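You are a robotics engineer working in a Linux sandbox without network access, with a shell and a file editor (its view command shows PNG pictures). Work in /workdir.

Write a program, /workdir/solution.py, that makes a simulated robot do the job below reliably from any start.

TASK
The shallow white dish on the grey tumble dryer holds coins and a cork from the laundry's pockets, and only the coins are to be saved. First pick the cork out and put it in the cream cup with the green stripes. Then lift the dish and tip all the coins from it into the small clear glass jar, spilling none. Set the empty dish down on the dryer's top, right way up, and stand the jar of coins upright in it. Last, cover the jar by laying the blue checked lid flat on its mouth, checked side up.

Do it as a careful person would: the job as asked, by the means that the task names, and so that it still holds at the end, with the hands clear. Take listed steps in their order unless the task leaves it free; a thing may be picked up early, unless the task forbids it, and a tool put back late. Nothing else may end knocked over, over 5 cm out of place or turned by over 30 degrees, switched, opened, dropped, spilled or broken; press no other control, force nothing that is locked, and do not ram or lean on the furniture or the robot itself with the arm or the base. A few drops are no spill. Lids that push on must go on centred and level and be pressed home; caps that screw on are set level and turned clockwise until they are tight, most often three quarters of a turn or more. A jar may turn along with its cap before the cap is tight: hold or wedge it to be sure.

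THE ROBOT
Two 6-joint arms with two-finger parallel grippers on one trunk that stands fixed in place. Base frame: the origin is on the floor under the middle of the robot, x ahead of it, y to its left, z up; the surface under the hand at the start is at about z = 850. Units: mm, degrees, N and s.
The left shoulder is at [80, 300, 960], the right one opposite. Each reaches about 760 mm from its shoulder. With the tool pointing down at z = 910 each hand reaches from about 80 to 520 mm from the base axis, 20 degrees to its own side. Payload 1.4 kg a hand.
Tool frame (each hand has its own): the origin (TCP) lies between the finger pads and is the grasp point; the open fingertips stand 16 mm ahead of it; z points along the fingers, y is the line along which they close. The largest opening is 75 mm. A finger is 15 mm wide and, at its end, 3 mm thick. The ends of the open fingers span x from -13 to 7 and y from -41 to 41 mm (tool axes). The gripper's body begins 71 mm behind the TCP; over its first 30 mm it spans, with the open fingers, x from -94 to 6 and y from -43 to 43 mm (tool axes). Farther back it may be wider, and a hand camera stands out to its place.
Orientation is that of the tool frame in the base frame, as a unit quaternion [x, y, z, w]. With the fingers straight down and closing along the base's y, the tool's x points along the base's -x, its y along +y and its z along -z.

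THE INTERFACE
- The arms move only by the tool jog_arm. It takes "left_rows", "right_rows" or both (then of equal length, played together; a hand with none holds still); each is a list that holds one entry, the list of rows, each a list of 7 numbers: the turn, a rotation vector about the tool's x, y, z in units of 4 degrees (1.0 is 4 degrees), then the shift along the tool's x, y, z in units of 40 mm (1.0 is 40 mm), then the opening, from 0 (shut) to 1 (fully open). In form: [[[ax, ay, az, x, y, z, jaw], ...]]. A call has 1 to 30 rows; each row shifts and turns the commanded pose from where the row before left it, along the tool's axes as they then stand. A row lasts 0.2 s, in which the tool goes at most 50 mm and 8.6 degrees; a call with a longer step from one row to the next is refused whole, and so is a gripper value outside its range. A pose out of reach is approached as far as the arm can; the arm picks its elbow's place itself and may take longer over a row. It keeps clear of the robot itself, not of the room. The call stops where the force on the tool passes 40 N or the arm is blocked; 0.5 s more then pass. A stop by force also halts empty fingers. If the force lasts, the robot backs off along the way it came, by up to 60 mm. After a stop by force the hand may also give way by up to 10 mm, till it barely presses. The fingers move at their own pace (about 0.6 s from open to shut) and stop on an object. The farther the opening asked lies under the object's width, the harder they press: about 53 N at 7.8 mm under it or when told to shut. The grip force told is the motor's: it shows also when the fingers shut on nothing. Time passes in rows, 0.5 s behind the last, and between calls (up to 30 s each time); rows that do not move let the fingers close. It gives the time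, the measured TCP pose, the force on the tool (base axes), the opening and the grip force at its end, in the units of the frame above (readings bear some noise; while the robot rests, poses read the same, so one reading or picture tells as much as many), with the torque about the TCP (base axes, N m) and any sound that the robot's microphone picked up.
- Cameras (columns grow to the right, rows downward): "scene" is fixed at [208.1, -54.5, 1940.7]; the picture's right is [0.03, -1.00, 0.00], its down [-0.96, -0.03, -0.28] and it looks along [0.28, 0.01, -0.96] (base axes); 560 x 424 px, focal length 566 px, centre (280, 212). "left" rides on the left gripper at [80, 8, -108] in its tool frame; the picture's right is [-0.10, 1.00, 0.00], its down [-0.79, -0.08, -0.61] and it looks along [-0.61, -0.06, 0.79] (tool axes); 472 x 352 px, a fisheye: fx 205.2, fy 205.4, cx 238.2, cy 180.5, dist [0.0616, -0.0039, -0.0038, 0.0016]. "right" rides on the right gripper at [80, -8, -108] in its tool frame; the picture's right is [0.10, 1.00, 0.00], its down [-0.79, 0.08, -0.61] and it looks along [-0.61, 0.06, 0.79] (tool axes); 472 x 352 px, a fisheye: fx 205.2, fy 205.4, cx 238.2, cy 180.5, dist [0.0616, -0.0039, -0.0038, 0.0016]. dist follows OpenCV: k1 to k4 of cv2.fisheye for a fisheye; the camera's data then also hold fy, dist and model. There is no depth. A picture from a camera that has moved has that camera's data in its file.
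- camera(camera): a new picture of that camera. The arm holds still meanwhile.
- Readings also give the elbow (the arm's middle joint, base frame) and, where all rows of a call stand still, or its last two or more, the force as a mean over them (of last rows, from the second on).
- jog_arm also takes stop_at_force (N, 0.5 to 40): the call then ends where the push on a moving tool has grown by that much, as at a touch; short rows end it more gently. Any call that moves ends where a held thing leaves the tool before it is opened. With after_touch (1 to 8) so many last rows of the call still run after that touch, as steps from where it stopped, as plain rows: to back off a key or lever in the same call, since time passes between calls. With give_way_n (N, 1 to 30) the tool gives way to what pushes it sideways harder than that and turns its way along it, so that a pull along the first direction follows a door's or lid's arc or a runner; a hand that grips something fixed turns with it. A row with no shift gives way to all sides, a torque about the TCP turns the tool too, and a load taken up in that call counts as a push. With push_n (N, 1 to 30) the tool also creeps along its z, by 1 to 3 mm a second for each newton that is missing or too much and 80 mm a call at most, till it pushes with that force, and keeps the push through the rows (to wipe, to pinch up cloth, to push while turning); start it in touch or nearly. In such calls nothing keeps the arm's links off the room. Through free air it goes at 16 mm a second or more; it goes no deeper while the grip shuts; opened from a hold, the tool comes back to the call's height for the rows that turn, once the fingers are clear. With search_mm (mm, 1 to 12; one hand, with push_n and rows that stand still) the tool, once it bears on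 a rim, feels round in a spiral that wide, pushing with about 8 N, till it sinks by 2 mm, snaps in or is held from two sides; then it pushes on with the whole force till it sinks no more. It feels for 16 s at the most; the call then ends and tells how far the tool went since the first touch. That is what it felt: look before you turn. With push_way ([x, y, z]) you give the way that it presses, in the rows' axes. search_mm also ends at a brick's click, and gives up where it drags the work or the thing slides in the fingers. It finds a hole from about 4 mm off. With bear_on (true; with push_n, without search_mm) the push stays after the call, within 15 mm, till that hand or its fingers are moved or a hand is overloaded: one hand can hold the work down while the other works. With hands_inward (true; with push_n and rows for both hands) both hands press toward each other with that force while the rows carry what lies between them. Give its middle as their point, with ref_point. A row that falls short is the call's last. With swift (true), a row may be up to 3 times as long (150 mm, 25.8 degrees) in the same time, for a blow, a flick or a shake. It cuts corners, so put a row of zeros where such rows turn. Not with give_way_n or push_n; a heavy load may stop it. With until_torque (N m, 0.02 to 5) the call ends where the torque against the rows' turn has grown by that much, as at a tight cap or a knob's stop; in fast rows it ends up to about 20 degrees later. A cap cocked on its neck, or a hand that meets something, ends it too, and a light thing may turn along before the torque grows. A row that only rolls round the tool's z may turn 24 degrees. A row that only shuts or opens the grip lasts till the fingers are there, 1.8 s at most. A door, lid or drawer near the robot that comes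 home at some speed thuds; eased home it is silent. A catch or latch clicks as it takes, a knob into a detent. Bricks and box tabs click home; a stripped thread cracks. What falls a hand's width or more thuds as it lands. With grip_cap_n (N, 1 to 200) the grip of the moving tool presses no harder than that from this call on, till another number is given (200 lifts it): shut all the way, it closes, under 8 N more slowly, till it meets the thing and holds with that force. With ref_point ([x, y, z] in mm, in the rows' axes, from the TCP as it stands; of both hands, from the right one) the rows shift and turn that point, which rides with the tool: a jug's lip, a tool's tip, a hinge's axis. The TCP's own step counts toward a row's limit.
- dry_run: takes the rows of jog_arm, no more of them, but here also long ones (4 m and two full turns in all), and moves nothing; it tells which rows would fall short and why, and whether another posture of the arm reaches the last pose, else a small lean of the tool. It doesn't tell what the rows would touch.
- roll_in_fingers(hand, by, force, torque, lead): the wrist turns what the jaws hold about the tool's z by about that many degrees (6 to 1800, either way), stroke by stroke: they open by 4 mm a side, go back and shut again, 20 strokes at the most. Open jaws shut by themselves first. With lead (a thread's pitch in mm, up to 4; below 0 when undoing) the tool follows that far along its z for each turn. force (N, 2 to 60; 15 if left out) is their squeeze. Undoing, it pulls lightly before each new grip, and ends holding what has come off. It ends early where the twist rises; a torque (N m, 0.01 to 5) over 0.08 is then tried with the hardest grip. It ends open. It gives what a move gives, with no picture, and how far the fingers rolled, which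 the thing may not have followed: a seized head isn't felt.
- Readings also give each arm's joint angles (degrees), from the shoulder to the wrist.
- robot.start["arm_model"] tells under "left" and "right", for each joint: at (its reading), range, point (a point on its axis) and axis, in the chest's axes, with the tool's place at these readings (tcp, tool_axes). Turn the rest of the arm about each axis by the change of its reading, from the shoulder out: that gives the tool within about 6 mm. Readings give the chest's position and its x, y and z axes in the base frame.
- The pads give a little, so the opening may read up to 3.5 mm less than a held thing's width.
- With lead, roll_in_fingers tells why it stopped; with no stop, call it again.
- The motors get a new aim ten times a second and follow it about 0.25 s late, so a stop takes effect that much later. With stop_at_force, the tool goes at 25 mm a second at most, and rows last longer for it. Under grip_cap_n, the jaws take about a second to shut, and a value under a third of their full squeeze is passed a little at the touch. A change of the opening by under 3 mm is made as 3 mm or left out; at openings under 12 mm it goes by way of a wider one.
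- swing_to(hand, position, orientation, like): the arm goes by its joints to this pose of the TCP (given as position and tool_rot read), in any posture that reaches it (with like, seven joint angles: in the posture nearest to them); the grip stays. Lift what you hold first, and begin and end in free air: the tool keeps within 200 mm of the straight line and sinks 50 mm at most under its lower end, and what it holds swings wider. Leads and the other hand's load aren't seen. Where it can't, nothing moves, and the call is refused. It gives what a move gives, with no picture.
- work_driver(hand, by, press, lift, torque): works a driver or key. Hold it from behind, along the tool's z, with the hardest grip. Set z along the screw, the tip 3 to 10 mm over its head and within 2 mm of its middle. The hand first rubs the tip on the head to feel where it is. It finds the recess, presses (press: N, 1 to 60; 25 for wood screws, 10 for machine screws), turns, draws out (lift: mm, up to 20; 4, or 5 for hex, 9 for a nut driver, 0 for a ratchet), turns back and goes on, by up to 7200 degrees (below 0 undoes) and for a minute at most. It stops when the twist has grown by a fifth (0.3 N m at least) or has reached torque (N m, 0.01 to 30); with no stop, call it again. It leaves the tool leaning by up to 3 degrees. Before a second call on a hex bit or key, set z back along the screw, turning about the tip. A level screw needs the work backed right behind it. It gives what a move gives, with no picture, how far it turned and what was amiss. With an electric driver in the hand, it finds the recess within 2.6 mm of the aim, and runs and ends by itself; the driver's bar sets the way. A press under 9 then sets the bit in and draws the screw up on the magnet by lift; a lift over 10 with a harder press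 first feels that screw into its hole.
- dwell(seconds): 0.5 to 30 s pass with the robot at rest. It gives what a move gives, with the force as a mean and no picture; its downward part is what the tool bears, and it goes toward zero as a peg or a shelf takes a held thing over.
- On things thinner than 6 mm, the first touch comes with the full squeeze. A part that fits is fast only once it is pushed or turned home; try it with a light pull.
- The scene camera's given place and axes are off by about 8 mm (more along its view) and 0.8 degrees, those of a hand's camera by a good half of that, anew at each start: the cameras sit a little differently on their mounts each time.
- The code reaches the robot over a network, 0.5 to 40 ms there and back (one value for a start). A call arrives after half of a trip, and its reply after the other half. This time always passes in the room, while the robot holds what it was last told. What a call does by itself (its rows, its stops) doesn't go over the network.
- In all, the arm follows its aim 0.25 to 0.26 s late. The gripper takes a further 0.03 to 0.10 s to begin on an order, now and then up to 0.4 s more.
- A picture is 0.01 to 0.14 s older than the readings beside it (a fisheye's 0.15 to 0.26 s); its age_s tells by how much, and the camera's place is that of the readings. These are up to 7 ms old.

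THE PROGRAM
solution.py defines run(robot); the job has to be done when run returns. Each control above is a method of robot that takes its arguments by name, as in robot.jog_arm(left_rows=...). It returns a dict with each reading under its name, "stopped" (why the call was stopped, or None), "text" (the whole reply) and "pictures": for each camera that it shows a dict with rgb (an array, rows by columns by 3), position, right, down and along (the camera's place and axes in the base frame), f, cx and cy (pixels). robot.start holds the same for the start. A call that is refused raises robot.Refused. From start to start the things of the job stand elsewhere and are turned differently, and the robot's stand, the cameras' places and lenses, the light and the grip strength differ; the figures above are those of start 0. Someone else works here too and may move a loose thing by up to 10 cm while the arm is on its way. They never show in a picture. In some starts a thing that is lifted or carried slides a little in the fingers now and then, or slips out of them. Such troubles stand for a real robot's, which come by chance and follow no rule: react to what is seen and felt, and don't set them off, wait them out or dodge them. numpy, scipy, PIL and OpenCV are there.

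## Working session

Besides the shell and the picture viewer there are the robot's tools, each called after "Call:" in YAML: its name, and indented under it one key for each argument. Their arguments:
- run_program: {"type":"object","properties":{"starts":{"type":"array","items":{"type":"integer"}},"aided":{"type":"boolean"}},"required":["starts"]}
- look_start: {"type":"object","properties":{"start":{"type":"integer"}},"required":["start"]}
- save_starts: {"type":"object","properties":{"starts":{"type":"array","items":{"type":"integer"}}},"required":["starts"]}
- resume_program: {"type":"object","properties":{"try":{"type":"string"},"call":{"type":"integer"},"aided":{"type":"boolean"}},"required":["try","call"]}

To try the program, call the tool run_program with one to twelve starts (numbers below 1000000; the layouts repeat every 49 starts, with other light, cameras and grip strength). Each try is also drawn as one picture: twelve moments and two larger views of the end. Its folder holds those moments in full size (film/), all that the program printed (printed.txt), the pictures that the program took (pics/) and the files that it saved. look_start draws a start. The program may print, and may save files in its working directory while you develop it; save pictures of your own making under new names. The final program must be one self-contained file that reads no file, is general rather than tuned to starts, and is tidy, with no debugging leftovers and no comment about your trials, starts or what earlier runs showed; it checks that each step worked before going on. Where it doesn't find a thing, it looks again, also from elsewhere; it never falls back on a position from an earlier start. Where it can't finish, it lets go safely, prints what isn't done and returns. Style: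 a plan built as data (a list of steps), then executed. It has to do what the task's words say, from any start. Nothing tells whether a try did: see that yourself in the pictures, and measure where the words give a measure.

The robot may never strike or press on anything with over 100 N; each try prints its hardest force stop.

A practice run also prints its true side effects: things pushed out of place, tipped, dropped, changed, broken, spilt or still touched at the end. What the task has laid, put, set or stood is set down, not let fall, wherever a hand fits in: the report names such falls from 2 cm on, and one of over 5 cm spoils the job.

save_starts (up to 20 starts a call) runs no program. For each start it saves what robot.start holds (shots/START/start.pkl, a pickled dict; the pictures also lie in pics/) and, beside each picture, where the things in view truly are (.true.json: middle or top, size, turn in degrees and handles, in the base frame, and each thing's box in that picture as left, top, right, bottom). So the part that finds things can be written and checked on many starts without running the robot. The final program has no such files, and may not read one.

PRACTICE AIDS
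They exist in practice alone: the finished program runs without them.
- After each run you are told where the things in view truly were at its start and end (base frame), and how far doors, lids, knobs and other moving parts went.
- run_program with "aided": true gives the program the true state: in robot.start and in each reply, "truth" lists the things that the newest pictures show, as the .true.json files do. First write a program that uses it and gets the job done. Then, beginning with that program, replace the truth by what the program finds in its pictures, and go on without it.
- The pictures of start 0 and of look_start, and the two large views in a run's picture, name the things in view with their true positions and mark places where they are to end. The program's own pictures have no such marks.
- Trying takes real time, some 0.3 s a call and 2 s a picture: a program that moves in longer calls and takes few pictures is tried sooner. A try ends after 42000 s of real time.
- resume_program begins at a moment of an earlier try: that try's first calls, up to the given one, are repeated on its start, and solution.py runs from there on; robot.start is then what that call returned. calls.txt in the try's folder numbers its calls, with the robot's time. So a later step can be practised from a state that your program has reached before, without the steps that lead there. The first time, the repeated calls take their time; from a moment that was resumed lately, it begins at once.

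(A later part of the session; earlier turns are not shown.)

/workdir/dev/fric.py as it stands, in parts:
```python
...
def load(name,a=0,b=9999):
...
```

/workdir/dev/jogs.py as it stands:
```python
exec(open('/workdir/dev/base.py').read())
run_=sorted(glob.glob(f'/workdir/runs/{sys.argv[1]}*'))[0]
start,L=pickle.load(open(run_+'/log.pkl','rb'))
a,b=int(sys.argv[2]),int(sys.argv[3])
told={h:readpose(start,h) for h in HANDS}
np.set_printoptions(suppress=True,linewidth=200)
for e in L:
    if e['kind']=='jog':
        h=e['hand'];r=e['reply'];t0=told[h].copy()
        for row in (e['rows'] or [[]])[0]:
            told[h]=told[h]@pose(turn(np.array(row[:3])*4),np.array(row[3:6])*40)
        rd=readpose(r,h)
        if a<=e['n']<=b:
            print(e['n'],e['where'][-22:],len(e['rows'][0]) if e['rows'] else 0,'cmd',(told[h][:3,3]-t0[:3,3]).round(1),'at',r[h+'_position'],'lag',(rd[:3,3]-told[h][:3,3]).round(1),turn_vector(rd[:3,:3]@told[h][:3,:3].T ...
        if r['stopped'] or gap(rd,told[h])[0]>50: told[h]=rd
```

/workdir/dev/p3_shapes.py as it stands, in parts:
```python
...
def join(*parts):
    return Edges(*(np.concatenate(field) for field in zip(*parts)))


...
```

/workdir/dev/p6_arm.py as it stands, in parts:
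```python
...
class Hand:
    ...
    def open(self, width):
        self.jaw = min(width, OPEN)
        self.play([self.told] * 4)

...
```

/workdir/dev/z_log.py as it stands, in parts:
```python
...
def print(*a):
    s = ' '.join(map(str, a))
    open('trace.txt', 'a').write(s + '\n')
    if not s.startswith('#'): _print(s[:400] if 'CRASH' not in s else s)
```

```bash
cd /workdir && cat dev/p6_arm.py dev/p7_plan.py
```

```text
# ---------------------------------------------------------------- arms

# Degrees by which friction keeps each moving joint behind its aim.
FRICTION_LAG = np.array([0.15, 0.72, 0.36, 0.2, 0.25, 0.2])
LEAST_SLACK = 3.0           # mm short of full stretch; a straighter elbow sways and misreads forces
SPARE = 3.0                 # degrees kept from a joint's end in planning
HELD_WIDTH = {'cork': (13, 42), 'dish': (4, 16), 'jar': (48.3, 58), 'lid': (52, 69), 'coin': (16, 27)}


class Setback(Exception):
    """Something did not go as meant; the step has to look again and start over."""


class Arm:
    """Kinematics of one arm: a swivel, three parallel hinges, a sideways wrist and a roll."""

    def __init__(self, model, chest):
        points = np.array(model['point']) + chest
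        reading, axes = np.delete(model['at'], 2), np.array(model['tool_axes'])
        self.limits = np.delete(model['range'], 2, axis=0)
        self.base, self.shoulder_z = points[0] * (1, 1, 0), points[1, 2]
        self.shoulder_out = np.linalg.norm((points[1] - points[0])[:2])
        upper, fore = points[3] - points[1], points[4] - points[3]
        wrist = points[6] + axes[2] * ((points[5] - points[6]) @ axes[2])
        self.upper, self.fore, self.neck = map(np.linalg.norm, (upper, fore, wrist - points[4]))
        self.wrist = axes @ (wrist - model['tcp'] - chest)
        self.straight = reading[2] - np.degrees(np.arccos(unit(upper) @ unit(fore)))
        self.stretch = self.upper + self.fore - LEAST_SLACK

    def bearing(self, point):
        return heading(point - self.base)

    def solve(self, tool):
        """Joint angles for a tool pose (elbow up, stretched toward it if it is too far), and the reach left."""
        x, y, z = apply(tool, self.wrist) - self.base
        swivel = math.atan2(y, x)
        cos, sin = math.cos(swivel), math.sin(swivel)
        ahead, aside = tool[0, :3] * cos + tool[1, :3] * sin, tool[1, :3] * cos - tool[0, :3] * sin
        pitch = math.atan2(-tool[2, 2], ahead[2])
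        out = math.hypot(x, y) - self.shoulder_out - self.neck * math.cos(pitch)
        up = z - self.shoulder_z + self.neck * math.sin(pitch)
        span = min(math.hypot(out, up), self.stretch)
        bend = math.acos(max(-1.0, (span ** 2 - self.upper ** 2 - self.fore ** 2) / (2 * self.upper * self.fore)))
        rise = math.atan2(up, out) + math.atan2(self.fore * math.sin(bend), self.upper + self.fore * math.cos(bend))
        angles = (swivel, -rise, bend, pitch + rise - bend, math.asin(aside[2]), math.atan2(aside[0], aside[1]))
        return np.degrees(angles) + (0, 90, self.straight, -self.straight, 90, 0), self.stretch - math.hypot(out, up)

    def joints(self, tool):
        return self.solve(tool)[0]

    def skeleton(self, joints):
        """The places of the shoulder, elbow, nod joint and wrist, and the tool's axes."""
        swivel, sink, bend, nod, aside, roll = joints - (0, 90, self.straight, -self.straight, 90, 0)
        plane, places = turn([0, 0, swivel]), [np.array([self.shoulder_out, 0, self.shoulder_z])]
        for length, pitch in zip((self.upper, self.fore, self.neck), np.cumsum((sink, bend, nod))):
            places.append(places[-1] + length * turn([0, pitch, 0])[:, 0])
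        axes = plane @ turn([0, 90 + sink + bend + nod, 0]) @ turn([-aside, 0, 0]) @ turn([0, 0, roll])
        return apply(pose(plane, self.base), places), axes

    def tool(self, joints):
        places, axes = self.skeleton(joints)
        return pose(axes, places[-1] - axes @ self.wrist)

    def nearest(self, tool):
        """This pose, or one as near to it as the joints allow."""
        return self.tool(np.clip(self.joints(tool), *self.limits.T))

    def blocks(self, tool):
        """Convex blocks that enclose the links and the camera's stalk."""
        cube = np.array(list(itertools.product((-1, 1), repeat=3)))
        places = [*self.skeleton(self.joints(tool))[0], apply(tool, (-44, 0, -120))]
        links = [(a, b, 36) for a, b in zip(places, places[1:])]
        links.append((*apply(tool, [(0, 0, -116), (88, 0, -116)]), 14))
        return [np.vstack([a + size * cube, b + size * cube]) for a, b, size in links]

    def ease(self, tool):
        """The least leeway, counted like degrees, to a joint's end, to full stretch and to the other arm."""
        joints, reach_left = self.solve(tool)
        apart = math.hypot(tool[0, 3] - self.base[0], tool[1, 3] + self.base[1])
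        return min((joints - self.limits[:, 0]).min(), (self.limits[:, 1] - joints).min(),
                   SPARE + reach_left / (4 if reach_left > 0 else 1), (apart - 215) / 5)


class Hand:
    """One gripper. Its methods take true poses and allow for how the readings and the motors are off."""

    def __init__(self, name, robot, world):
        self.name, self.robot, self.world = name, robot, world
        self.arm = Arm(robot.start['arm_model'][name], robot.start['chest position'])
        self.read = self.told = self.last_seen = self.reading(robot.start)
        self.jaw, self.load, self.first_hold, self.ways = OPEN, None, None, np.zeros(6)
        world.put(name, self.read, HAND_SPREAD)

    def reading(self, reply):
        return pose(Rotation.from_quat(reply[self.name + '_tool_rot']).as_matrix(), reply[self.name + '_position'])

    @property
    def tool(self):
        return self.world[self.name]

    @property
    def width(self):
        return self.world.opening[self.name]

    def grips(self, name):
        return HELD_WIDTH[name][0] < self.width < HELD_WIDTH[name][1]

    def as_read(self, tool):
        """What the readings will be when the hand is truly at this pose."""
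        return pose(tool[:3, :3] @ self.tool[:3, :3].T @ self.read[:3, :3],
                    tool[:3, 3] + self.read[:3, 3] - self.tool[:3, 3])

    def as_true(self, read):
        return pose(read[:3, :3] @ self.read[:3, :3].T @ self.tool[:3, :3],
                    read[:3, 3] + self.tool[:3, 3] - self.read[:3, 3])

    def ease(self, tool):
        return self.arm.ease(self.as_read(tool))

    def limit_reach(self):
        """The further the wrist is off along the arm, the sooner stretching stops bringing the hand forward."""
        off = self.arm.solve(pose(self.tool[:3, :3], self.read[:3, 3]))[1] - self.arm.solve(self.read)[1]
        self.arm.stretch = self.arm.upper + self.arm.fore - max(LEAST_SLACK, 0.4 * abs(off))

    def sweep(self, first, last, pace):
        """Poses from one to another as the joints go evenly."""
        ends = [self.arm.joints(self.as_read(end)) for end in (first, last)]
        for count in itertools.count(len(between(first, last, pace, pace / 5))):
            path = [self.as_true(self.arm.tool(joints)) for joints in np.linspace(*ends, count + 1)]
            if all(np.all(np.array(gap(a, b)) < (1.3 * pace, pace / 4)) for a, b in zip(path, path[1:])):
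                return path[1:]

    def play(self, aims, **options):
        """Send the motors through these aims, one row each; what they cannot reach of an aim, they drop."""
        for first in range(0, len(aims), 30):
            rows, before, behind = [], self.told, gap(self.read, self.told)[0]
            for target in aims[first:first + 30]:
                step = inverse(self.told) @ target
                rows.append([*map(float, turn_vector(step[:3, :3]) / 4), *map(float, step[:3, 3] / 40),
                             float(self.jaw / OPEN)])
                self.told = pose(Rotation.from_matrix(target[:3, :3]).as_matrix(), target[:3, 3])
            try:
                reply = self.robot.jog_arm(**{self.name + '_rows': [rows]}, **options)
            except self.robot.Refused as refusal:
                self.told = before
                raise Setback(str(refusal)) from refusal
            read = self.reading(reply)
            true = self.as_true(read)
            self.world.local[self.name] = pose(Rotation.from_matrix(true[:3, :3]).as_matrix(), true[:3, 3])
            self.read, self.world.opening[self.name] = read, reply[self.name + '_grip_width']
            strained = 'out of reach' in reply['text']
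            cut_short = reply['stopped'] or (strained and max(gap(before, self.told)) > 0.01)
            if cut_short or strained:
                self.told = pose(read[:3, :3], (read if cut_short else self.told)[:3, 3])
            if self.load and not self.jaw and not self.grips(self.load):
                raise Setback(f'the {self.load} slipped out of the fingers')
            if cut_short or gap(read, self.told)[0] > max(50, behind + 5):
                raise Setback(reply['stopped'] or f'the {self.name} arm fell short')

    def leading(self, joints):
        """The aim that brings the joints here against friction, given the ways they last went."""
        return self.arm.tool(joints + FRICTION_LAG * self.ways)

    def follow(self, path, sag=1.0):
        """Go through true poses; sag is how much of the arm's present sag is expected at the end."""
        joints, aims = self.arm.joints(self.read), [self.told]
        shift = self.told[:3, 3] - self.leading(joints)[:3, 3]
        spin = turn_vector(self.told[:3, :3] @ self.leading(joints)[:3, :3].T)
        for tool, share in zip(path, np.linspace(1, sag, len(path) + 1)[1:]):
            before, joints = joints, self.arm.joints(self.as_read(tool))
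            self.ways = np.clip(self.ways + (joints - before) / 0.25, -1, 1)
            elbow_pace = 2 + gap(self.arm.tool(before), self.arm.tool(joints))[0] / 5
            for step in np.linspace(before, joints, 2 + int(abs(joints[2] - before[2]) / elbow_pace))[1:]:
                lead = self.leading(step)
                lead = self.arm.nearest(pose(turn(spin * share) @ lead[:3, :3], lead[:3, 3] + shift * share))
                aims += between(aims[-1], lead, 48, 8.4)
        self.play(aims[1:])
        self.rest()

    def rest(self):
        """Hold still until the arm has stopped swaying."""
        for _ in range(4):
            before = self.read
            self.play([self.told])
            if gap(before, self.read)[0] < 1.5:
                return

    def move(self, goal, pace=8.0, sag=1.0):
        self.follow(between(self.tool, goal, pace, pace / 3), sag)

    def error(self, goal):
        """How far the hand is from a pose, in mm; height, which the joints hold worst, counts less."""
        miss = goal[:3, 3] - self.tool[:3, 3]
        return max(np.linalg.norm(miss[:2]), abs(miss[2]) / 1.7, gap(self.tool, goal)[1])

    def settle(self, goal, within=1.5, rounds=3):
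        """Move to a near pose and work off what the soft joints leave over."""
        for gain in (1.0, 0.8, 0.6, 0.6)[:rounds]:
            if self.error(goal) > within:
                spin = turn_vector(goal[:3, :3] @ self.tool[:3, :3].T)
                shift = goal[:3, 3] - self.tool[:3, 3]
                self.move(pose(turn(gain * spin) @ self.tool[:3, :3], self.tool[:3, 3] + gain * shift), 6)

    def open(self, width):
        self.jaw = min(width, OPEN)
        self.play([self.told] * 4)

    def shut(self, force):
        self.jaw = 0.0
        self.play([self.told] * 7, grip_cap_n=force)


# ---------------------------------------------------------------- choosing poses

WALL_SLOPE = 43.0           # of the dish
FULL_TILT = 122.0           # a coin may catch at the foot of the dish's wall until well past the vertical
TILTS = (52, 59, 66, 74, 82, 88, 93, 98, 104, 110, 116, FULL_TILT, 126, 130, 133, 136, 139, 143, 147)
SEAT = 24.0                 # how far from the dish's axis a coin lies when it has slid to the wall
PITCHES = (75, 68, 61, 55, 50, 45, 41, 38, 36, 33, 30, 26, 23)
FINGERTIP = (7, 0, 16)      # its corner on the camera's side
OPENING = {'cork': 48.0, 'dish': 25.0, 'jar': OPEN, 'lid': OPEN, 'coin': 48.0}
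GRIP_FORCE = {'cork': 25, 'dish': 200, 'jar': 30, 'lid': 20, 'coin': 15}

# A hand and the pose its tool takes, counted from the foot of the thing.
Grip = namedtuple('Grip', 'hand tool')
# The lip's bearing in the dish's frame, the heading in which the coins run out, how far that heading
# swings round the jar until the dish is vertical, and the side of the hand (1 is left) that the lip is on.
Pour = namedtuple('Pour', 'lip heading swing side')
# A thing to be stood elsewhere on the way, the grip for it and the place.
Halt = namedtuple('Halt', 'name grip spot')


@lru_cache(maxsize=None)
def hand_points(opening):
    """Points all over the gripper, the wrist and the camera, in the tool frame."""
    pairs = [pair for block in gripper_blocks(opening) if len(block) == 8
             for pair in ((block[i], block[i | bit]) for i in range(8) for bit in (1, 2, 4) if not i & bit)]
    pairs.append((np.array([0, 0, -116]), np.array([88, 0, -116])))
    lines = [np.linspace(a, b, 2 + int(np.linalg.norm(b - a) / 10)) for a, b in pairs]
    wrist = [circle(36, z, 12) + (-44, 0, 0) for z in (-120, -150, -180, -205)]
    camera = [(88 + x, y, -116 + z) for x, z in ((13, 0), (-13, 0), (0, 13), (0, -13)) for y in (-18, 0, 18)]
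    return np.unique(np.vstack([*lines, *wrist, camera]).round(1), axis=0)


@lru_cache(maxsize=None)
def thing_points(name):
    heights = np.linspace(0, HEIGHT[name], 5)
    return np.vstack([circle(np.interp(z, *PROFILE[name].T[::-1]), z, 20) for z in heights])


def clearance(points, things, handle=True):
    """Least distance from points to some things; the cup's handle may point any way."""
    least = np.inf
    for name, frame in things.items():
        local = apply(inverse(frame), points)
        z = local[:, 2]
        beside = np.hypot(local[:, 0], local[:, 1]) - np.interp(z, *PROFILE[name].T[::-1])
        above = z - HEIGHT[name] - (2.5 if name == 'cup' else 1.0)
        if name == 'dish' or (name == 'cup' and not handle):
            distance = np.hypot(0.85 * (beside + 2), np.maximum(above + 2, 0)) - 2
            distance = np.where(beside < 0, np.minimum(distance, z - FLOOR + 3), distance)
        else:
            beside = beside - (25 if name == 'cup' else 0)
            distance = np.where((beside > 0) & (above > 0), np.hypot(beside, above), np.maximum(beside, above))
        least = min(least, distance.min())
    return least


def without(things, *names):
    return {name: frame for name, frame in things.items() if name not in names}


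def headroom(tool, opening):
    """Height over the top of all of the hand but its fingertips."""
    points = hand_points(opening)
    return apply(tool, points[points[:, 2] < -20])[:, 2].min() - TOP


def lifted(hand, tool, by):
    """A pose so much higher: straight above, or where the arm cannot, swung up from the shoulder."""
    straight, read = shifted(tool, by * UP), hand.as_read(tool)
    if hand.ease(straight) >= min(SPARE + 1.5, hand.ease(tool)):
        return straight
    joints = hand.arm.joints(read)
    swing = np.degrees(by / (np.linalg.norm((tool[:3, 3] - hand.arm.base)[:2]) - hand.arm.shoulder_out))
    return hand.as_true(hand.arm.tool(joints - (0, swing, 0, 0, 0, 0)) @ inverse(hand.arm.tool(joints)) @ read)


def unease(ease):
    return np.interp(ease, (SPARE, SPARE + 1.5, 9), (35, 15, 0))


def awkwardness(hand, tool, opening, things):
    """A cost that grows as a pose comes near the arm's limits, the top or other things."""
    ease = hand.ease(tool)
    if ease < SPARE:
        return np.inf
    room = min(clearance(apply(tool, hand_points(opening)), things), 2 * headroom(tool, opening))
    return np.inf if room < 3 else unease(ease) + max(0, 16 - room) * 1.5


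def lip_point(bearing):
    """The inner edge of the dish's rim, in the dish's frame."""
    return 52.7 * level(bearing) + 24 * UP


def grips(name, frame, bearing):
    """Tool poses, counted from its foot, for taking a thing that lies at this bearing, each with a cost."""
    if name == 'dish':
        for swerve, roll in itertools.product((0, -20, 20, -40, 40), (90, -90)):
            axes = aim(bearing + swerve, WALL_SLOPE, roll)
            yield abs(swerve) / 10, pose(axes, lip_point(bearing + swerve + 180) - axes @ (-2, 0, -2))
    elif lean(frame) > 45:
        for pitch, yaw, aside in itertools.product((90, 82, *PITCHES[::2]), range(0, 360, 15), (0, -8, 8)):
            skew, axes = abs((yaw + 90) % 180 - 90), aim(heading(frame[:3, 2]) + yaw, pitch)
            if skew <= 30 or (skew >= 75 and not aside):
                cost = abs(pitch - 65) / 10 + min(skew / 2.5, 100 - skew) + abs(aside)
                yield cost, pose(axes, frame[:3, 2] * HEIGHT[name] / 2 - axes @ (2, aside, 10))
    else:
        for pitch, swerve in itertools.product(PITCHES, (0, -20, 20, -40, 40, -65, 65)):
            axes, cost = aim(bearing + swerve, pitch), abs(pitch - 66) / 5 + abs(swerve) / 8
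            if name == 'cork':
                yield cost, pose(axes, 29 * UP - axes @ (-1, 0, 7))
            elif name == 'jar':
                yield cost, pose(axes, 44 * UP - axes @ (-3, 0, 1))
            elif name == 'coin':
                yield cost, pose(axes, -2 * level(bearing + swerve) - axes @ FINGERTIP)
            else:
                for short in (0, 2, 4, 6, 9, 12, 16):
                    corner = 1.5 * UP - (short + max(0, pitch - 45) / 8) * level(bearing + swerve)
                    yield cost + 5 * short, pose(axes, corner - axes @ FINGERTIP)


def squared(name, held):
    """A cylinder's pose in the hand, once the pads have turned it square to them and centred it."""
    middle = HEIGHT[name] / 2 * UP
    axis = unit(held[:3, 2] * ((0, 1, 0) if abs(held[1, 2]) > 0.8 else (1, 0, 1)))
    axes = turn(np.degrees(np.cross(held[:3, 2], axis))) @ held[:3, :3]
    return pose(axes, apply(held, middle) * (1, 0, 1) - axes @ middle)


def workable_grips(hands, name, things):
    """The grips that are in reach and clear of the other things, cheapest first."""
    foot, others = things[name][:3, 3], without(things, name)
    found = [(cost + awkwardness(hand, shifted(tool, foot), OPENING[name], others), Grip(hand, tool))
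             for hand in hands for cost, tool in grips(name, things[name], hand.arm.bearing(foot))]
    return sorted((item for item in found if item[0] < np.inf), key=lambda item: item[0])


def cheapest(options):
    """The (cost, choice) with the least cost; the choice is None if nothing is possible."""
    cost, choice = min(options, key=lambda item: item[0], default=(np.inf, None))
    return cost, choice if cost < np.inf else None


def upright(held, yaw, foot):
    """The tool pose, heading this way, that has a held thing stand upright with its foot here."""
    ahead = held[2, :3] if abs(held[2, 2]) < 0.85 else held[2, :3] - held[0, :3]
    return pose(turn([0, 0, yaw - heading(ahead)]), foot) @ inverse(held)


def set_down_heading(hand, name, held, foot, things):
    """The cost and heading of the best way to stand a held thing with its foot here."""
    bearing = hand.arm.bearing(foot)
    return cheapest((abs(swerve) / 8 + awkwardness(hand, upright(held, bearing + swerve, foot), OPENING[name],
                                                   things), bearing + swerve)
                    for swerve in (0, -20, 20, -40, 40))


def transfer(hands, name, things, foot, onto=()):
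    """The cost and grip of the best way to bring a thing upright to this foot."""
    best = np.inf, None
    for cost, grip in workable_grips(hands, name, things):
        if cost < best[0]:
            held = inverse(grip.tool) @ pose(things[name][:3, :3])
            cost += set_down_heading(grip.hand, name, held, foot, without(things, name, *onto))[0]
            best = cheapest([best, (cost, grip)])
    return best


def into_cup(hand, held, things, bound=np.inf):
    """The cost and tool pose, counted from the cup's foot, that bring a held cork lowest into the cup."""
    cup, others = {'cup': things['cup']}, without(things, 'cup', 'cork')
    foot = things['cup'][:3, 3]
    bearing, cork = hand.arm.bearing(foot), apply(held, thing_points('cork'))
    best = bound, None
    for (swerve, roll), pitch, short in itertools.product(
            ((0, 0), (-30, 0), (30, 0), (0, -35), (0, 35), (0, -60), (0, 60), (0, -85), (0, 85)),
            (*PITCHES, 20, 17, 14, 10, 5), (0, 8, 14, 19, 23, 27)):
        axes = aim(bearing + swerve, pitch, roll)
        lowest = foot - short * level(bearing) - axes @ cork.mean(0) + (FLOOR + 20) * UP
        cost = abs(swerve) / 8 + abs(roll) / 6 + short ** 2 / 45 + lean(pose(axes) @ held) / 10
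        if cost > best[0]:
            continue
        for rise in range(int(max(0, 7 - headroom(pose(axes, lowest), 36))), 70, 3):
            tool = pose(axes, lowest + rise * UP)
            ease = hand.ease(tool)
            total = cost + np.interp(rise, (0, 15, 34, 70), (0, 5, 20, 110)) + unease(ease)
            if total > best[0] or ease < SPARE:
                break
            points = apply(tool, hand_points(36))
            room = min(clearance(points, cup, False), headroom(tool, 36), clearance(apply(tool, cork), cup, False) + 3)
            if room > 5 and clearance(points, others) > 7:
                best = cheapest([best, (total + 2.5 * max(0, 12 - room), shifted(tool, -foot))])
    return best


def pouring(pour, tilt, jar, offset=(0, 0, 0)):
    """The dish's pose at this tilt, with its lip just over the near half of the jar's mouth.

    The offset counts along the way in which the coins run out, to the left of it, and up. Beyond the
    full tilt the dish also spins about a coin that is still caught, which lets the wrist go further.
    """
    spin = pour.side * 1.2 * max(0, tilt - FULL_TILT)
    way = turn([0, 0, pour.heading + pour.side * pour.swing * min(tilt, 90) / 90 + 0.7 * spin])
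    lip = (np.interp(tilt, (110, 150), (-9, -17)), -SEAT * math.sin(math.radians(spin)),
           HEIGHT['jar'] + np.interp(tilt, (0, 43, 65, 90), (34, 14, 10, 9)))
    axes = way @ turn([0, tilt, 0]) @ turn([0, 0, spin - pour.lip])
    return pose(axes, jar + way @ np.add(lip, offset) - axes @ lip_point(pour.lip - spin))


def best_pour(hand, held, things, coins):
    """The cost and choice of the best way to tip a held dish over the jar, toward the coins if it can."""
    jar, others = things['jar'][:3, 3], without(things, 'jar', 'dish')
    ahead, into_tool = heading(held[2, :3]), inverse(held)
    side = np.sign(np.cross(held[2, :3], held[0, :3])[2])
    best = np.inf, None
    for aside, swing, swerve in itertools.product((52, 60, 45, 68, 37), (15, 0, 30, 45), (15, 30, 0, 45, -15, 60)):
        pour = Pour(ahead + side * aside, hand.arm.bearing(jar) + side * (swerve + aside), swing, side)
        slide = np.linalg.norm(coins - SEAT * level(pour.lip))
        cost, worst = abs(swerve) / 15 + swing / 12 + slide / 1.5, 0.0
        for tilt in (FULL_TILT, 0, 70, 95, 45, 20):
            dish = pouring(pour, tilt, jar)
            worst = max(worst, awkwardness(hand, dish @ into_tool, 6, others))
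            if cost + worst >= best[0] or clearance(apply(dish, thing_points('dish')), others) < 6:
                break
        else:
            beyond = [awkwardness(hand, pouring(pour, tilt, jar) @ into_tool, 6, others) for tilt in TILTS[-6:]]
            best = cheapest([best, (cost + worst + 3 * np.isinf(np.cumsum(beyond)).sum(), pour)])
    return best


def free_spots(top, things, radius):
    """Places on the top with room for a thing of this radius, each with a cost for being cramped."""
    inset = radius + 30
    for x, y in itertools.product(*(np.arange(low + inset, high - inset, 25.0) for low, high in zip(*top))):
        spot = np.array([x, y, TOP])
        room = clearance(spot[None] + 22 * UP, things) - radius
        inside = any(np.linalg.norm((frame[:3, 3] - spot)[:2]) < RADIUS[name] for name, frame in things.items())
        if room > 30 and not inside:
            yield max(0, 70 - room) / 4, spot


def plan_cork(hands, things):
    """The cost and grip of the best way to bring the cork straight into the cup."""
    best = np.inf, None
    for hand in hands:
        for cost, grip in workable_grips([hand], 'cork', things)[:8]:
            if cost < best[0]:
                held = inverse(grip.tool) @ pose(things['cork'][:3, :3])
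                effort, tool = into_cup(hand, held, things, best[0] - cost)
                best = best if tool is None else (cost + effort, grip)
    return best


def plan_pour(hands, things, coins):
    """The cost and grip of the best way to lift the dish and tip it over the jar."""
    return cheapest((cost + best_pour(grip.hand, inverse(grip.tool), things, coins)[0], grip)
                    for cost, grip in workable_grips(hands, 'dish', things))


def riders(things, name):
    """The things that rest in or on this one."""
    return [thing for thing, base in RESTS if base == name and thing in things
            and gap(things[thing], shifted(things[name], RESTS[thing, base] * UP))[0] < RADIUS[name]]


def plan_halt(hands, top, name, things, onward):
    """The cost and choice of first standing a thing where the hands can better go on with it."""
    moved = [name, *riders(things, name)]
    spots = sorted(free_spots(top, without(things, *moved), RADIUS[name]),
                   key=lambda item: item[0] + np.linalg.norm(item[1][:2] - (450, 0)) / 15)
    best = np.inf, None
    for tried, (cost, spot) in enumerate(spots[:60:3]):
        if best[1] and tried > 3:
            break
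        effort, grip = transfer(hands, name, things, spot, moved)
        if cost + effort < best[0]:
            carried = {each: shifted(things[each], spot - things[name][:3, 3]) for each in moved}
            rest = onward({**things, **carried, name: pose(at=spot)})[0]
            best = cheapest([best, (cost + effort + rest, Halt(name, grip, spot))])
    return best
```

```bash
cd /workdir && python3 dev/jogs.py 047_start37 240 268 | cut -c1-260; O=1 python3 dev/pics.py 047_start37 all 1 3 - 247 251 258
```

```text
240 up>home_in>settle>move 1 cmd [ 0.8  1.9 -0.2] at [470.6, 59.2, 889.7] lag [-0.1 -2.5 -2.4] [0.2 0.2 0. ] F [ 2. -3. -2.] w 25.0
241 me_in>settle>move>rest 1 cmd [0. 0. 0.] at [470.6, 59.2, 889.7] lag [-0.1 -2.5 -2.4] [0.2 0.2 0. ] F [ 3. -2. -1.] w 25.0
242 oins>take>pick_up>shut 7 cmd [0. 0. 0.] at [470.1, 59.8, 889.1] lag [-0.6 -1.9 -3. ] [0.4 0.3 0. ] F [ 2. -2.  0.] w 11.5
243 oins>take>pick_up>move 7 cmd [ 2.1 -1.6 38.9] at [464.1, 64.5, 909.6] lag [ -8.8   4.4 -21.5] [ 1.8  2.8 -0.1] F [-0. -0. -6.] w 11.5
244 take>pick_up>move>rest 1 cmd [0. 0. 0.] at [464.1, 64.6, 909.5] lag [ -8.8   4.5 -21.6] [ 1.8  2.8 -0.1] F [ 0. -0. -5.] w 11.5
248 ceeds>tip_coins>travel 20 cmd [ -11.  -220.3   43.8] at [460.1, -159.3, 971.1] lag [-1.8  0.9 -3.8] [ 0.7  1.3 -0.9] F [-4.  8. -2.] w 11.0
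249 >tip_coins>travel>rest 1 cmd [0. 0. 0.] at [460.0, -159.4, 970.9] lag [-1.9  0.8 -4. ] [ 0.7  1.3 -0.9] F [ 0.  3. -0.] w 11.0
252 coins>succeeds>recover 5 cmd [0. 0. 0.] at [459.9, -159.5, 970.6] lag [-2.   0.7 -4.3] [ 0.7  1.3 -0.9] F [-1.  2. -1.] w 11.0
253 >succeeds>recover>move 2 cmd [-2.7 -0.2  8.2] at [457.7, -157.1, 971.8] lag [ -1.5   3.2 -11.4] [ 1.5  1.3 -0.3] F [-0.  1. -1.] w 10.8
254 eeds>recover>move>rest 1 cmd [0. 0. 0.] at [457.6, -157.1, 971.9] lag [ -1.6   3.2 -11.3] [ 1.5  1.3 -0.3] F [-0.  2. -1.] w 10.8
259 _aside>put_down>travel 18 cmd [-49.9  29.3 -53.4] at [411.9, -132.4, 931.7] lag [ 2.6 -1.3  2. ] [-0.3 -0.4  0.9] F [ 3. -4. -1.] w 10.8
260 e>put_down>travel>rest 1 cmd [0. 0. 0.] at [411.9, -132.4, 931.7] lag [ 2.6 -1.3  2. ] [-0.3 -0.4  0.9] F [ 2. -5.  0.] w 10.8
264 wn>home_in>settle>move 5 cmd [ -0.7  -8.6 -37.1] at [417.3, -145.7, 923.5] lag [ 8.8 -6.  30.9] [-4.  -3.2  0.9] F [-1.  5.  5.] w 11.0
265 me_in>settle>move>rest 1 cmd [0. 0. 0.] at [417.3, -145.7, 923.6] lag [ 8.8 -6.  31. ] [-4.  -3.2  0.9] F [-3.  4.  4.] w 11.0
266 wn>home_in>settle>move 3 cmd [ -5.    6.4 -16.4] at [416.7, -146.2, 923.0] lag [ 13.2 -13.   46.8] [-6.3 -5.4  0.4] F [-0.  1.  4.] w 11.0
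267 coins>succeeds>recover 5 cmd [0. 0. 0.] at [416.7, -146.3, 922.9] lag [ 0.  -0.1 -0.1] [0. 0. 0.] F [-2.  4.  5.] w 11.0
268 >succeeds>recover>move 2 cmd [ 6.7 -7.7 67.6] at [417.2, -143.0, 928.6] lag [ -6.2  10.9 -62. ] [ 7.9  5.9 -0. ] F [-1.  2. -4.] w 11.0
```

View /tmp/m.png

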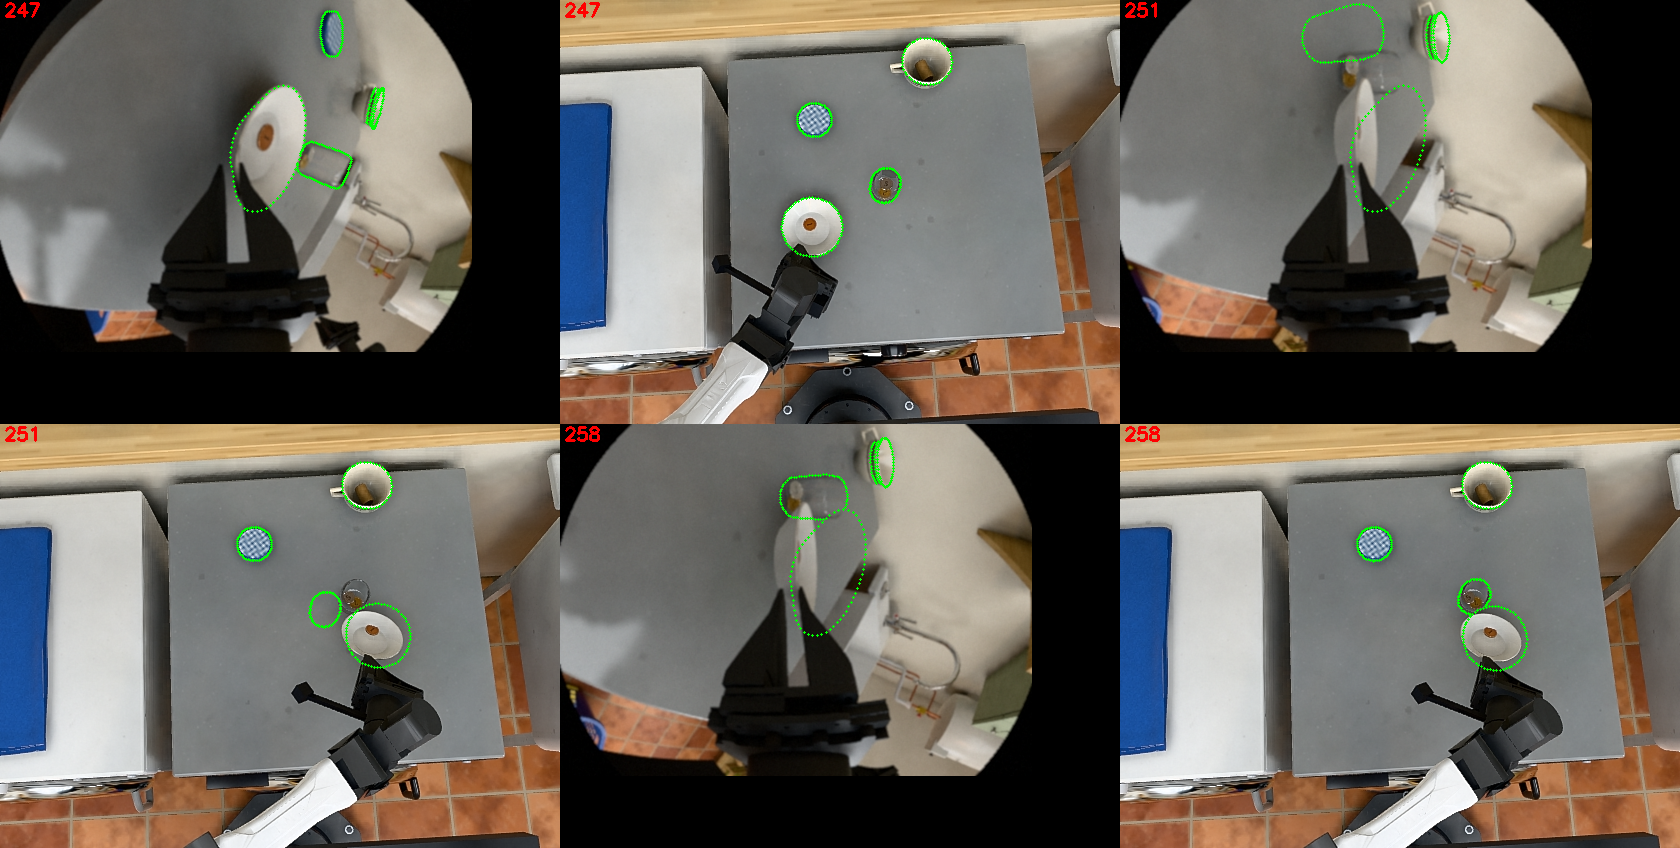

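```bash
cd /workdir && cat dev/p4_world.py; cat dev/pics.py | head -40
```

```text
# ---------------------------------------------------------------- where everything is

def spread(degrees, mm):
    """Covariance of a pose: three turns, then three shifts."""
    return np.diag(np.r_[np.radians(np.broadcast_to(degrees, 3)), np.broadcast_to(mm, 3)] ** 2)


def standing(mm):
    return spread(0.05, (mm, mm, 0.1))


def resting(frame, mm):
    """Covariance of a thing that can only slide and swivel on a level surface."""
    axes = np.kron(np.eye(2), frame[:3, :3])
    return axes.T @ spread((0.05, 0.05, 10), (mm, mm, 0.3)) @ axes


def sliding(held, mm):
    """Covariance of a held thing that may have slid or swung between the pads."""
    about_pads = np.kron(np.eye(2), held[:3, :3].T)
    about_pads[3:, :3] = held[:3, :3].T @ np.cross(np.eye(3), held[:3, 3]).T
    return about_pads @ spread((1, 3, 1), (mm, 0.3, mm)) @ about_pads.T


HAND_SPREAD = spread(3.0, 4.5)
CONTRAST = {**dict.fromkeys(TINTS, 0.08), 'glass': 0.035, 'green': 0.05}

# Edge points of one shape (in its frame) and where one view shows them.
Sighting = namedtuple('Sighting', 'view name points pixels normals weights')


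class World:
    """Poses of the cameras, hands and things with their joint uncertainty, corrected by pictures.

    A pose is relative to its parent: a hand for that hand's camera or load, else the base.
    """

    FRAMES = ['scene', *HANDS, 'left eye', 'right eye', *PROFILE]

    def __init__(self):
        self.local, self.parent = {}, {}
        self.opening = dict.fromkeys(HANDS, OPEN)
        self.doubt = np.eye(6 * len(self.FRAMES))

    def __getitem__(self, name):
        return self[self.parent[name]] @ self.local[name] if self.parent[name] else self.local[name]

    def __contains__(self, name):
        return name in self.local

    def copy(self):
        twin = World()
        twin.adopt(self)
        return twin

    def adopt(self, other):
        self.local, self.parent = dict(other.local), dict(other.parent)
        self.opening, self.doubt = dict(other.opening), other.doubt.copy()

    def block(self, name):
        return slice(6 * self.FRAMES.index(name), 6 * self.FRAMES.index(name) + 6)

    def at(self, name):
        return self[name][:3, 3]

    def put(self, name, frame, doubt, parent=None):
        self.local[name], self.parent[name] = frame, parent
        self.fade(name, 0.0, doubt)

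    def forget(self, name):
        self.local.pop(name, None)

    def fade(self, name, kept, doubt):
        """Keep only a share of what is known about a pose and make up the rest from a prior."""
        block = self.block(name)
        self.doubt[block] *= kept
        self.doubt[:, block] *= kept
        self.doubt[block, block] += (1 - kept ** 2) * doubt

    def loosen(self, name, doubt):
        self.doubt[self.block(name), self.block(name)] += doubt

    def pixels(self, view, name, points):
        return view.project(apply(inverse(self[view.frame]) @ self[name], points))

    def slopes(self, view, name, points):
        """How the pixels of a shape's points move with every pose: (points, 2, unknowns)."""
        placed, camera = apply(self[name], points), inverse(self[view.frame])
        seen = apply(camera, placed)
        per_mm = np.stack([view.project(seen + 0.01 * axis) - view.project(seen)
                           for axis in camera[:3, :3].T], 2) * 100
        result = np.zeros((len(points), 2, len(self.doubt)))
        for frame, sign in ((name, 1), (view.frame, -1)):
            for link in filter(None, (frame, self.parent[frame])):
                shift = per_mm @ self[link][:3, :3]
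                spin = np.cross(apply(inverse(self[link]), placed)[:, None], shift)
                result[:, :, self.block(link)] += sign * np.concatenate([spin, shift], 2)
        return result

    def expected(self, view, name, unhidden=True):
        """A shape's unhidden edge points with their pixels and inward normals, and their share."""
        eye = self.at(view.frame)
        own_eye = apply(inverse(self[name]), eye)
        if name in HANDS:
            edges = finger_edges(self.opening[name])
        else:
            edges = thing_edges(name, own_eye, bool(self.parent[name]))
        shown = np.ones(len(edges.points), bool)
        if unhidden and name in PROFILE:
            shown = sample(view.clear, self.pixels(view, name, edges.points)) > 0.99
            shown &= traceable(name, own_eye, bool(self.parent[name]))
            for other in ('dish', 'cup', 'lid', 'cork'):
                if other != name and other in self:
                    into = inverse(self[other])
                    shown &= ~hides(other, apply(into @ self[name], edges.points), apply(into, eye))
        edges = pick(edges, shown)
        pixels = self.pixels(view, name, edges.points)
        normals = unit(self.pixels(view, name, edges.points + 0.1 * edges.along) - pixels)[:, ::-1] * (1, -1)
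        inward = self.pixels(view, name, edges.points + 0.1 * edges.inward) - pixels
        normals *= np.sign(np.sum(normals * inward, axis=1))[:, None]
        return edges, pixels, normals, shown.mean()

    @staticmethod
    def strength(view, edges, pixels, normals):
        """Edge response at several pixels for each point (points, pixels, 2), in units of a clear edge."""
        result = np.zeros(pixels.shape[:2])
        for tint in set(edges.tint):
            rows = edges.tint == tint
            result[rows] = view.response(tint, pixels[rows], normals[rows, None]) / CONTRAST[tint]
        return result

    def trace(self, view, name, edges, pixels, normals, reach):
        """Find each edge point in the picture along its normal."""
        steps = np.arange(-reach - 1, reach + 1.01, 0.25)
        strength = self.strength(view, edges, pixels[:, None] + steps[:, None] * normals[:, None], normals)
        strength = ndimage.gaussian_filter1d(strength, 1.5, axis=1, mode='nearest')
        before, peak, after = strength[:, :-2], strength[:, 1:-1], strength[:, 2:]
        merit = np.where((peak > before) & (peak >= after), peak, 0) * np.exp(-0.5 * (steps[1:-1] / reach) ** 2)
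        best = np.arange(len(pixels)), merit.argmax(1)
        curve = np.minimum(before + after - 2 * peak, -1e-9)[best]
        offset = steps[1:-1][best[1]] + 0.25 * np.clip((before - after)[best] / (2 * curve), -1, 1)
        weights = np.where(merit[best] > 0, np.clip(1.5 * peak[best] - 0.5, 0, 1), 0)
        return Sighting(view, name, edges.points, pixels + offset[:, None] * normals, normals, weights)

    def spot(self, view, name):
        """Search for a shape wherever its uncertainty allows it to be."""
        edges, pixels, normals, share = self.expected(view, name)
        if share < 0.25:
            return None
        slope = self.slopes(view, name, edges.points).mean(0)
        doubt = slope @ self.doubt @ slope.T + 1.5 * np.eye(2)
        reach = int(min(4 * np.sqrt(doubt.diagonal().max()), 90))
        step = 2 if reach > 16 else 1
        shifts = np.mgrid[-reach:reach + 1:step, -reach:reach + 1:step].reshape(2, -1).T
        unlikely = np.sum(shifts @ np.linalg.inv(doubt) * shifts, axis=1)
        shifts, unlikely = shifts[unlikely < 16], unlikely[unlikely < 16]
        best, found = -np.inf, None
        for scale in (0.94, 1.0, 1.06) if view.bend is not None and reach > 12 else (1.0,):
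            guess = (pixels.mean(0) + (pixels - pixels.mean(0)) * scale)[:, None] + shifts
            score = np.tanh(self.strength(view, edges, guess, normals) / 1.5).mean(0) - 0.008 * unlikely
            if score.max() > best:
                best, found = score.max(), guess[:, score.argmax()]
        return self.trace(view, name, edges, found, normals, 3.0) if best > 0.2 else None

    def misses(self, sighting):
        """How far, in pixels, the found edges lie from the expected ones."""
        expected = self.pixels(sighting.view, sighting.name, sighting.points)
        return np.sum((sighting.pixels - expected) * sighting.normals, axis=1)

    def support(self, sighting):
        """The share of a shape's unhidden edge that the picture bears out."""
        if len(sighting.points) < 10:
            return 0.0
        return float(np.mean(sighting.weights * (np.abs(self.misses(sighting)) < 1.0)))

    def borne_out(self, sightings, name, view=None):
        """The best support for a thing among some sightings, or among those of one view."""
        return max((self.support(s) for s in sightings if s.name == name and view in (None, s.view)), default=0.0)

    def solve(self, prior, sightings, tolerance):
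        """Set all poses to what best fits the prior and the sightings; returns the strain on the prior."""
        firmness = np.linalg.inv(prior.doubt)
        change = np.zeros(len(firmness))
        for name, frame in prior.local.items():
            step = inverse(frame) @ self.local[name]
            change[self.block(name)] = np.r_[np.radians(turn_vector(step[:3, :3])), step[:3, 3]]
        for softness in tolerance:
            normal, pull = firmness.copy(), -firmness @ change
            for seen in sightings:
                rows = np.einsum('pij,pi->pj', self.slopes(seen.view, seen.name, seen.points), seen.normals)
                miss = self.misses(seen)
                weights = seen.weights / (1 + (miss / softness) ** 2) ** 2 * (0.4 if seen.name == 'jar' else 1.0)
                normal += rows.T @ (rows * weights[:, None])
                pull += rows.T @ (weights * miss)
            change += np.linalg.solve(normal, pull)
            for name, frame in prior.local.items():
                step = change[self.block(name)]
                self.local[name] = frame @ pose(turn(np.degrees(step[:3])), step[3:])
        doubt = np.linalg.inv(normal)
        self.doubt = (doubt + doubt.T) / 2
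        return change @ firmness @ change

    def fitted(self, wanted, search=True):
        """Fit (view, name) pairs one after another; returns the new world and the accepted sightings."""
        world, sightings, strain = self.copy(), [], 0.0
        for view, name in wanted:
            first = world.spot(view, name) if search else world.trace(view, name, *world.expected(view, name)[:3], 3.0)
            if first is None:
                continue
            guess, seen = world.copy(), sightings + [first]
            guess.solve(self, seen, (200, 10, 3))
            for reach in (3.0, 2.0, 1.5):
                seen = [guess.trace(s.view, s.name, *guess.expected(s.view, s.name)[:3], reach) for s in seen]
                new_strain = guess.solve(self, seen, (reach, reach * 0.7))
            if guess.support(seen[-1]) > 0.45 and new_strain < strain + 22:
                world, sightings, strain = guess, seen, new_strain
        return world, sightings

    def with_slide(self, view, name, unslid):
        """A copy with a held thing swung about the pads, if the picture bears that out better; else None."""
        best, outcome = max(0.62, unslid + 0.2), None
        for swing in itertools.product((0, -9, -18, 9) if name == 'dish' else (0,), (0, -12, 12, -26, 26), (0,)):
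            guess, held = self.copy(), pose(turn(swing)) @ self.local[name]
            guess.put(name, held, 4 * sliding(held, 2) + spread(3, 1), self.parent[name])
            fit, seen = guess.fitted([(view, name)])
            if fit.borne_out(seen, name) > best:
                guess.local[name] = fit.local[name]
                best, outcome = fit.borne_out(seen, name) + 0.03, guess
        return outcome

    def matched(self, views):
        """Fit all things in view, in the order that bears most of them out."""
        wanted = [(view, name) for name in PROFILE if name in self for view in views
                  if self.expected(view, name)[3] > 0.25]
        best, outcome = 0.0, (self, [])
        for first in range(min(3, len(wanted))):
            fit, seen = self.fitted(wanted[first:] + wanted[:first])
            merit = sum(map(fit.support, seen)) - 0.05 * first
            if merit > best:
                best, outcome = merit, (fit, seen)
            if len(seen) == len(wanted):
                break
        return outcome
exec(open('/workdir/dev/base.py').read())
# usage: pics.py RUN cam scale cols crop|- n n n ...
run_=sorted(glob.glob(f'/workdir/runs/{sys.argv[1]}*'))[0]
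start,L=pickle.load(open(run_+'/log.pkl','rb'))
cam,scale,cols,crop=sys.argv[2],float(sys.argv[3]),int(sys.argv[4]),sys.argv[5]
ims=[]
import os
for e in L:
    if e['kind']=='look' and str(e['n']) in sys.argv[6:]:
        for c,p in zip(e['cams'],e['pics']):
            if cam=='all' or (c=='scene')==(cam=='scene'):
                w=World();w.__dict__.update(e['after']);v=View(c if c=='scene' else c+' eye',p)
                im=cv2.resize(np.asarray(p['rgb']),None,fx=scale,fy=scale,interpolation=cv2.INTER_CUBIC)
                if os.environ.get('O'):
                    for n in PROFILE:
                        if n in w:
                            for u in w.expected(v,n)[1]: cv2.circle(im,np.int32(np.clip((u+.5)*scale,-999,9999)),1,(0,255,0),-1)
                if crop!='-':
                    if crop[0].isalpha():
                        n,W,H=crop.split(',');W=int(W);H=int(H)
                        if n not in w: continue
                        u=w.pixels(v,n,np.array([[0,0,HEIGHT[n]*.6]]))[0]
                        x0=int(np.clip(u[0]-W/2,0,v.rgb.shape[1]-W));y0=int(np.clip(u[1]-H/2,0,v.rgb.shape[0]-H));x1=x0+W;y1=y0+H
                    else: x0,y0,x1,y1=map(int,crop.split(','))
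                    im=np.ascontiguousarray(im[int(y0*scale):int(y1*scale),int(x0*scale):int(x1*scale)])
                cv2.putText(im,str(e['n']),(4,16),0,.6,(255,0,0),2)
                ims.append(im)
sheet(ims,cols)
```

```bash
cd /workdir && cat > dev/t_coins.py <<'E'
import sys,pickle,numpy as np
run=sys.argv[1]; a,b=int(sys.argv[2]),int(sys.argv[3])
start,log=pickle.load(open(f'runs/{run}/log.pkl','rb'))
for e in log:
    n=e.get('n')
    if n is None or not a<=n<=b: continue
    tr=(e.get('reply') or {}).get('truth') or e.get('truth')
    if not tr: continue
    jar=[t for t in tr if 'jar' in t['name'] and 'lid' not in t['name']]
    j=np.array(jar[0]['centre']) if jar else np.zeros(3)
    print(n,e['kind'],' | '.join(f"{t['name'][:14]} {np.round(np.array(t['centre'])-j,0).tolist()} t{t.get('tilt')}" for t in tr if 'coin' in t['name'] or 'dish' in t['name']))
E
python3 dev/t_coins.py 047_start37 81 140 | grep look
```

```text
81 look trinket dish [58.0, -177.0, -6.0] t6 | coin [54.0, -190.0, -5.0] t3 | coin [75.0, -192.0, -10.0] t6 | coin [53.0, -191.0, -7.0] t3
83 look trinket dish [58.0, -177.0, -6.0] t6 | coin [54.0, -190.0, -5.0] t3 | coin [75.0, -192.0, -10.0] t6 | coin [53.0, -192.0, -7.0] t3
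87 look trinket dish [-52.0, 102.0, 56.0] t3 | coin [-59.0, 90.0, 56.0] t6 | coin [-38.0, 84.0, 52.0] t3 | coin [-59.0, 89.0, 53.0] t6
88 look trinket dish [-52.0, 102.0, 56.0] t3 | coin [-59.0, 90.0, 56.0] t6 | coin [-38.0, 84.0, 52.0] t3 | coin [-59.0, 89.0, 53.0] t6
92 look trinket dish [-13.0, 59.0, 80.0] t37 | coin [-22.0, 41.0, 69.0] t37 | coin [-5.0, 44.0, 63.0] t37 | coin [-22.0, 42.0, 67.0] t37
96 look trinket dish [-14.0, 53.0, 74.0] t44 | coin [-24.0, 36.0, 62.0] t43 | coin [-8.0, 39.0, 56.0] t44 | coin [-25.0, 37.0, 60.0] t43
102 look trinket dish [-10.0, 52.0, 76.0] t51 | coin [-6.0, 0.0, -29.0] t0 | coin [-5.0, 41.0, 56.0] t51 | coin [-23.0, 39.0, 61.0] t52
106 look trinket dish [-8.0, 46.0, 82.0] t58 | coin [-6.0, 0.0, -29.0] t0 | coin [-4.0, 36.0, 61.0] t58 | coin [-21.0, 34.0, 66.0] t60
110 look trinket dish [-5.0, 41.0, 88.0] t66 | coin [-6.0, 0.0, -29.0] t0 | coin [-1.0, 34.0, 65.0] t66 | coin [-18.0, 32.0, 70.0] t68
114 look trinket dish [-3.0, 35.0, 90.0] t74 | coin [-6.0, 0.0, -29.0] t0 | coin [0.0, 31.0, 67.0] t74 | coin [-17.0, 29.0, 72.0] t78
118 look trinket dish [0.0, 29.0, 96.0] t82 | coin [-6.0, 0.0, -29.0] t0 | coin [2.0, 28.0, 71.0] t82
122 look trinket dish [0.0, 22.0, 96.0] t88 | coin [-6.0, 0.0, -29.0] t0 | coin [2.0, 24.0, 72.0] t88 | coin [-118.0, -106.0, -33.0] t0
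126 look trinket dish [-1.0, 18.0, 96.0] t93 | coin [-6.0, 0.0, -29.0] t0 | coin [2.0, 22.0, 72.0] t95 | coin [-118.0, -106.0, -33.0] t0
130 look trinket dish [-2.0, 14.0, 98.0] t98 | coin [-6.0, 0.0, -29.0] t0 | coin [1.0, 20.0, 75.0] t100 | coin [-118.0, -106.0, -33.0] t0
134 look trinket dish [-2.0, 9.0, 99.0] t105 | coin [-7.0, 0.0, -29.0] t0 | coin [10.0, -4.0, -27.0] t7 | coin [-118.0, -106.0, -33.0] t0
138 look trinket dish [-2.0, 3.0, 94.0] t111 | coin [-7.0, 0.0, -29.0] t0 | coin [10.0, -4.0, -27.0] t7 | coin [-118.0, -106.0, -33.0] t0
```

```bash
cd /workdir && ls dev/ && cat dev/base.py | head -30 && ls runs | wc -l && ls runs/*/log.pkl | wc -l && du -sh runs
```

```text
base.py
cal.py
coin.py
edit.py
ends.py
err.pkl
final_v1.txt
final_v2.txt
final_v3.txt
fing.py
fric.py
fric2.py
held.py
jl.py
jogs.py
kin.py
lint.py
multi.py
ov.py
p0_head.py
p1_geom.py
p2_view.py
p3_shapes.py
p4_world.py
p5_search.py
p6_arm.py
p7_plan.py
p8_job.py
p9_steps.py
pics.py
pour.py
replay.py
replay2.py
restore.py
resume.py
rows.py
shape_ba.py
t_coin.py
t_coins.py
t_cup2.py
t_drag.py
t_err.py
t_err0.py
t_err2.py
t_far.py
t_fk.py
t_jarlean.py
t_lid.py
t_loose.py
t_lying.py
t_plan.py
t_pour.py
t_rejar.py
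t_relid.py
t_scene.py
t_short.py
t_stray.py
t_swing.py
t_width.py
tr.py
z_log.py
z_resume.py
z_slip.py
z_spill.py
import glob,pickle,json,sys,time
for f in sorted(glob.glob('/workdir/dev/p[0-9]_*.py')): exec(compile(open(f).read(),f,'exec'))
NAMES={'trinket dish':'dish','yoghurt jar':'jar','spare jam lid':'lid','cork':'cork','rinsed cider cup':'cup'}
def truth(T):
    o={}
    for t in T:
        n=NAMES.get(t['name'])
        if n:
            c=np.array([*t['centre'][:2],t['foot_top_z'][0]])
            if n=='cup': c-=12*level(t['yaw'])
            o[n]=c
    return o
def readpose(r,h): return pose(Rotation.from_quat(r[h+'_tool_rot']).as_matrix(),r[h+'_position'])
def campose(p):
    u,_,v=np.linalg.svd(np.array([p['right'],p['down'],p['along']]).T);return pose(u@v,p['position'])
def show(rgb,view,world,sight,s=2):
    im=cv2.resize(rgb,None,fx=s,fy=s,interpolation=cv2.INTER_CUBIC)
    ok={x.name for x in sight if x.view is view}
    for n in PROFILE:
        if n in world:
            for u in world.expected(view,n)[1]: cv2.circle(im,np.int32(np.clip((u+.5)*s,-999,9999)),1,(0,255,0) if n in ok else (255,0,0),-1)
    return im
def sheet(ims,cols,path='/tmp/m.png'):
    H=max(i.shape[0] for i in ims);W=max(i.shape[1] for i in ims)
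    o=np.zeros((H*((len(ims)+cols-1)//cols),W*cols,3),np.uint8)
    for k,i in enumerate(ims): o[k//cols*H:k//cols*H+i.shape[0],k%cols*W:k%cols*W+i.shape[1]]=i
    cv2.imwrite(path,o[...,::-1])
139
124
11G	runs
```

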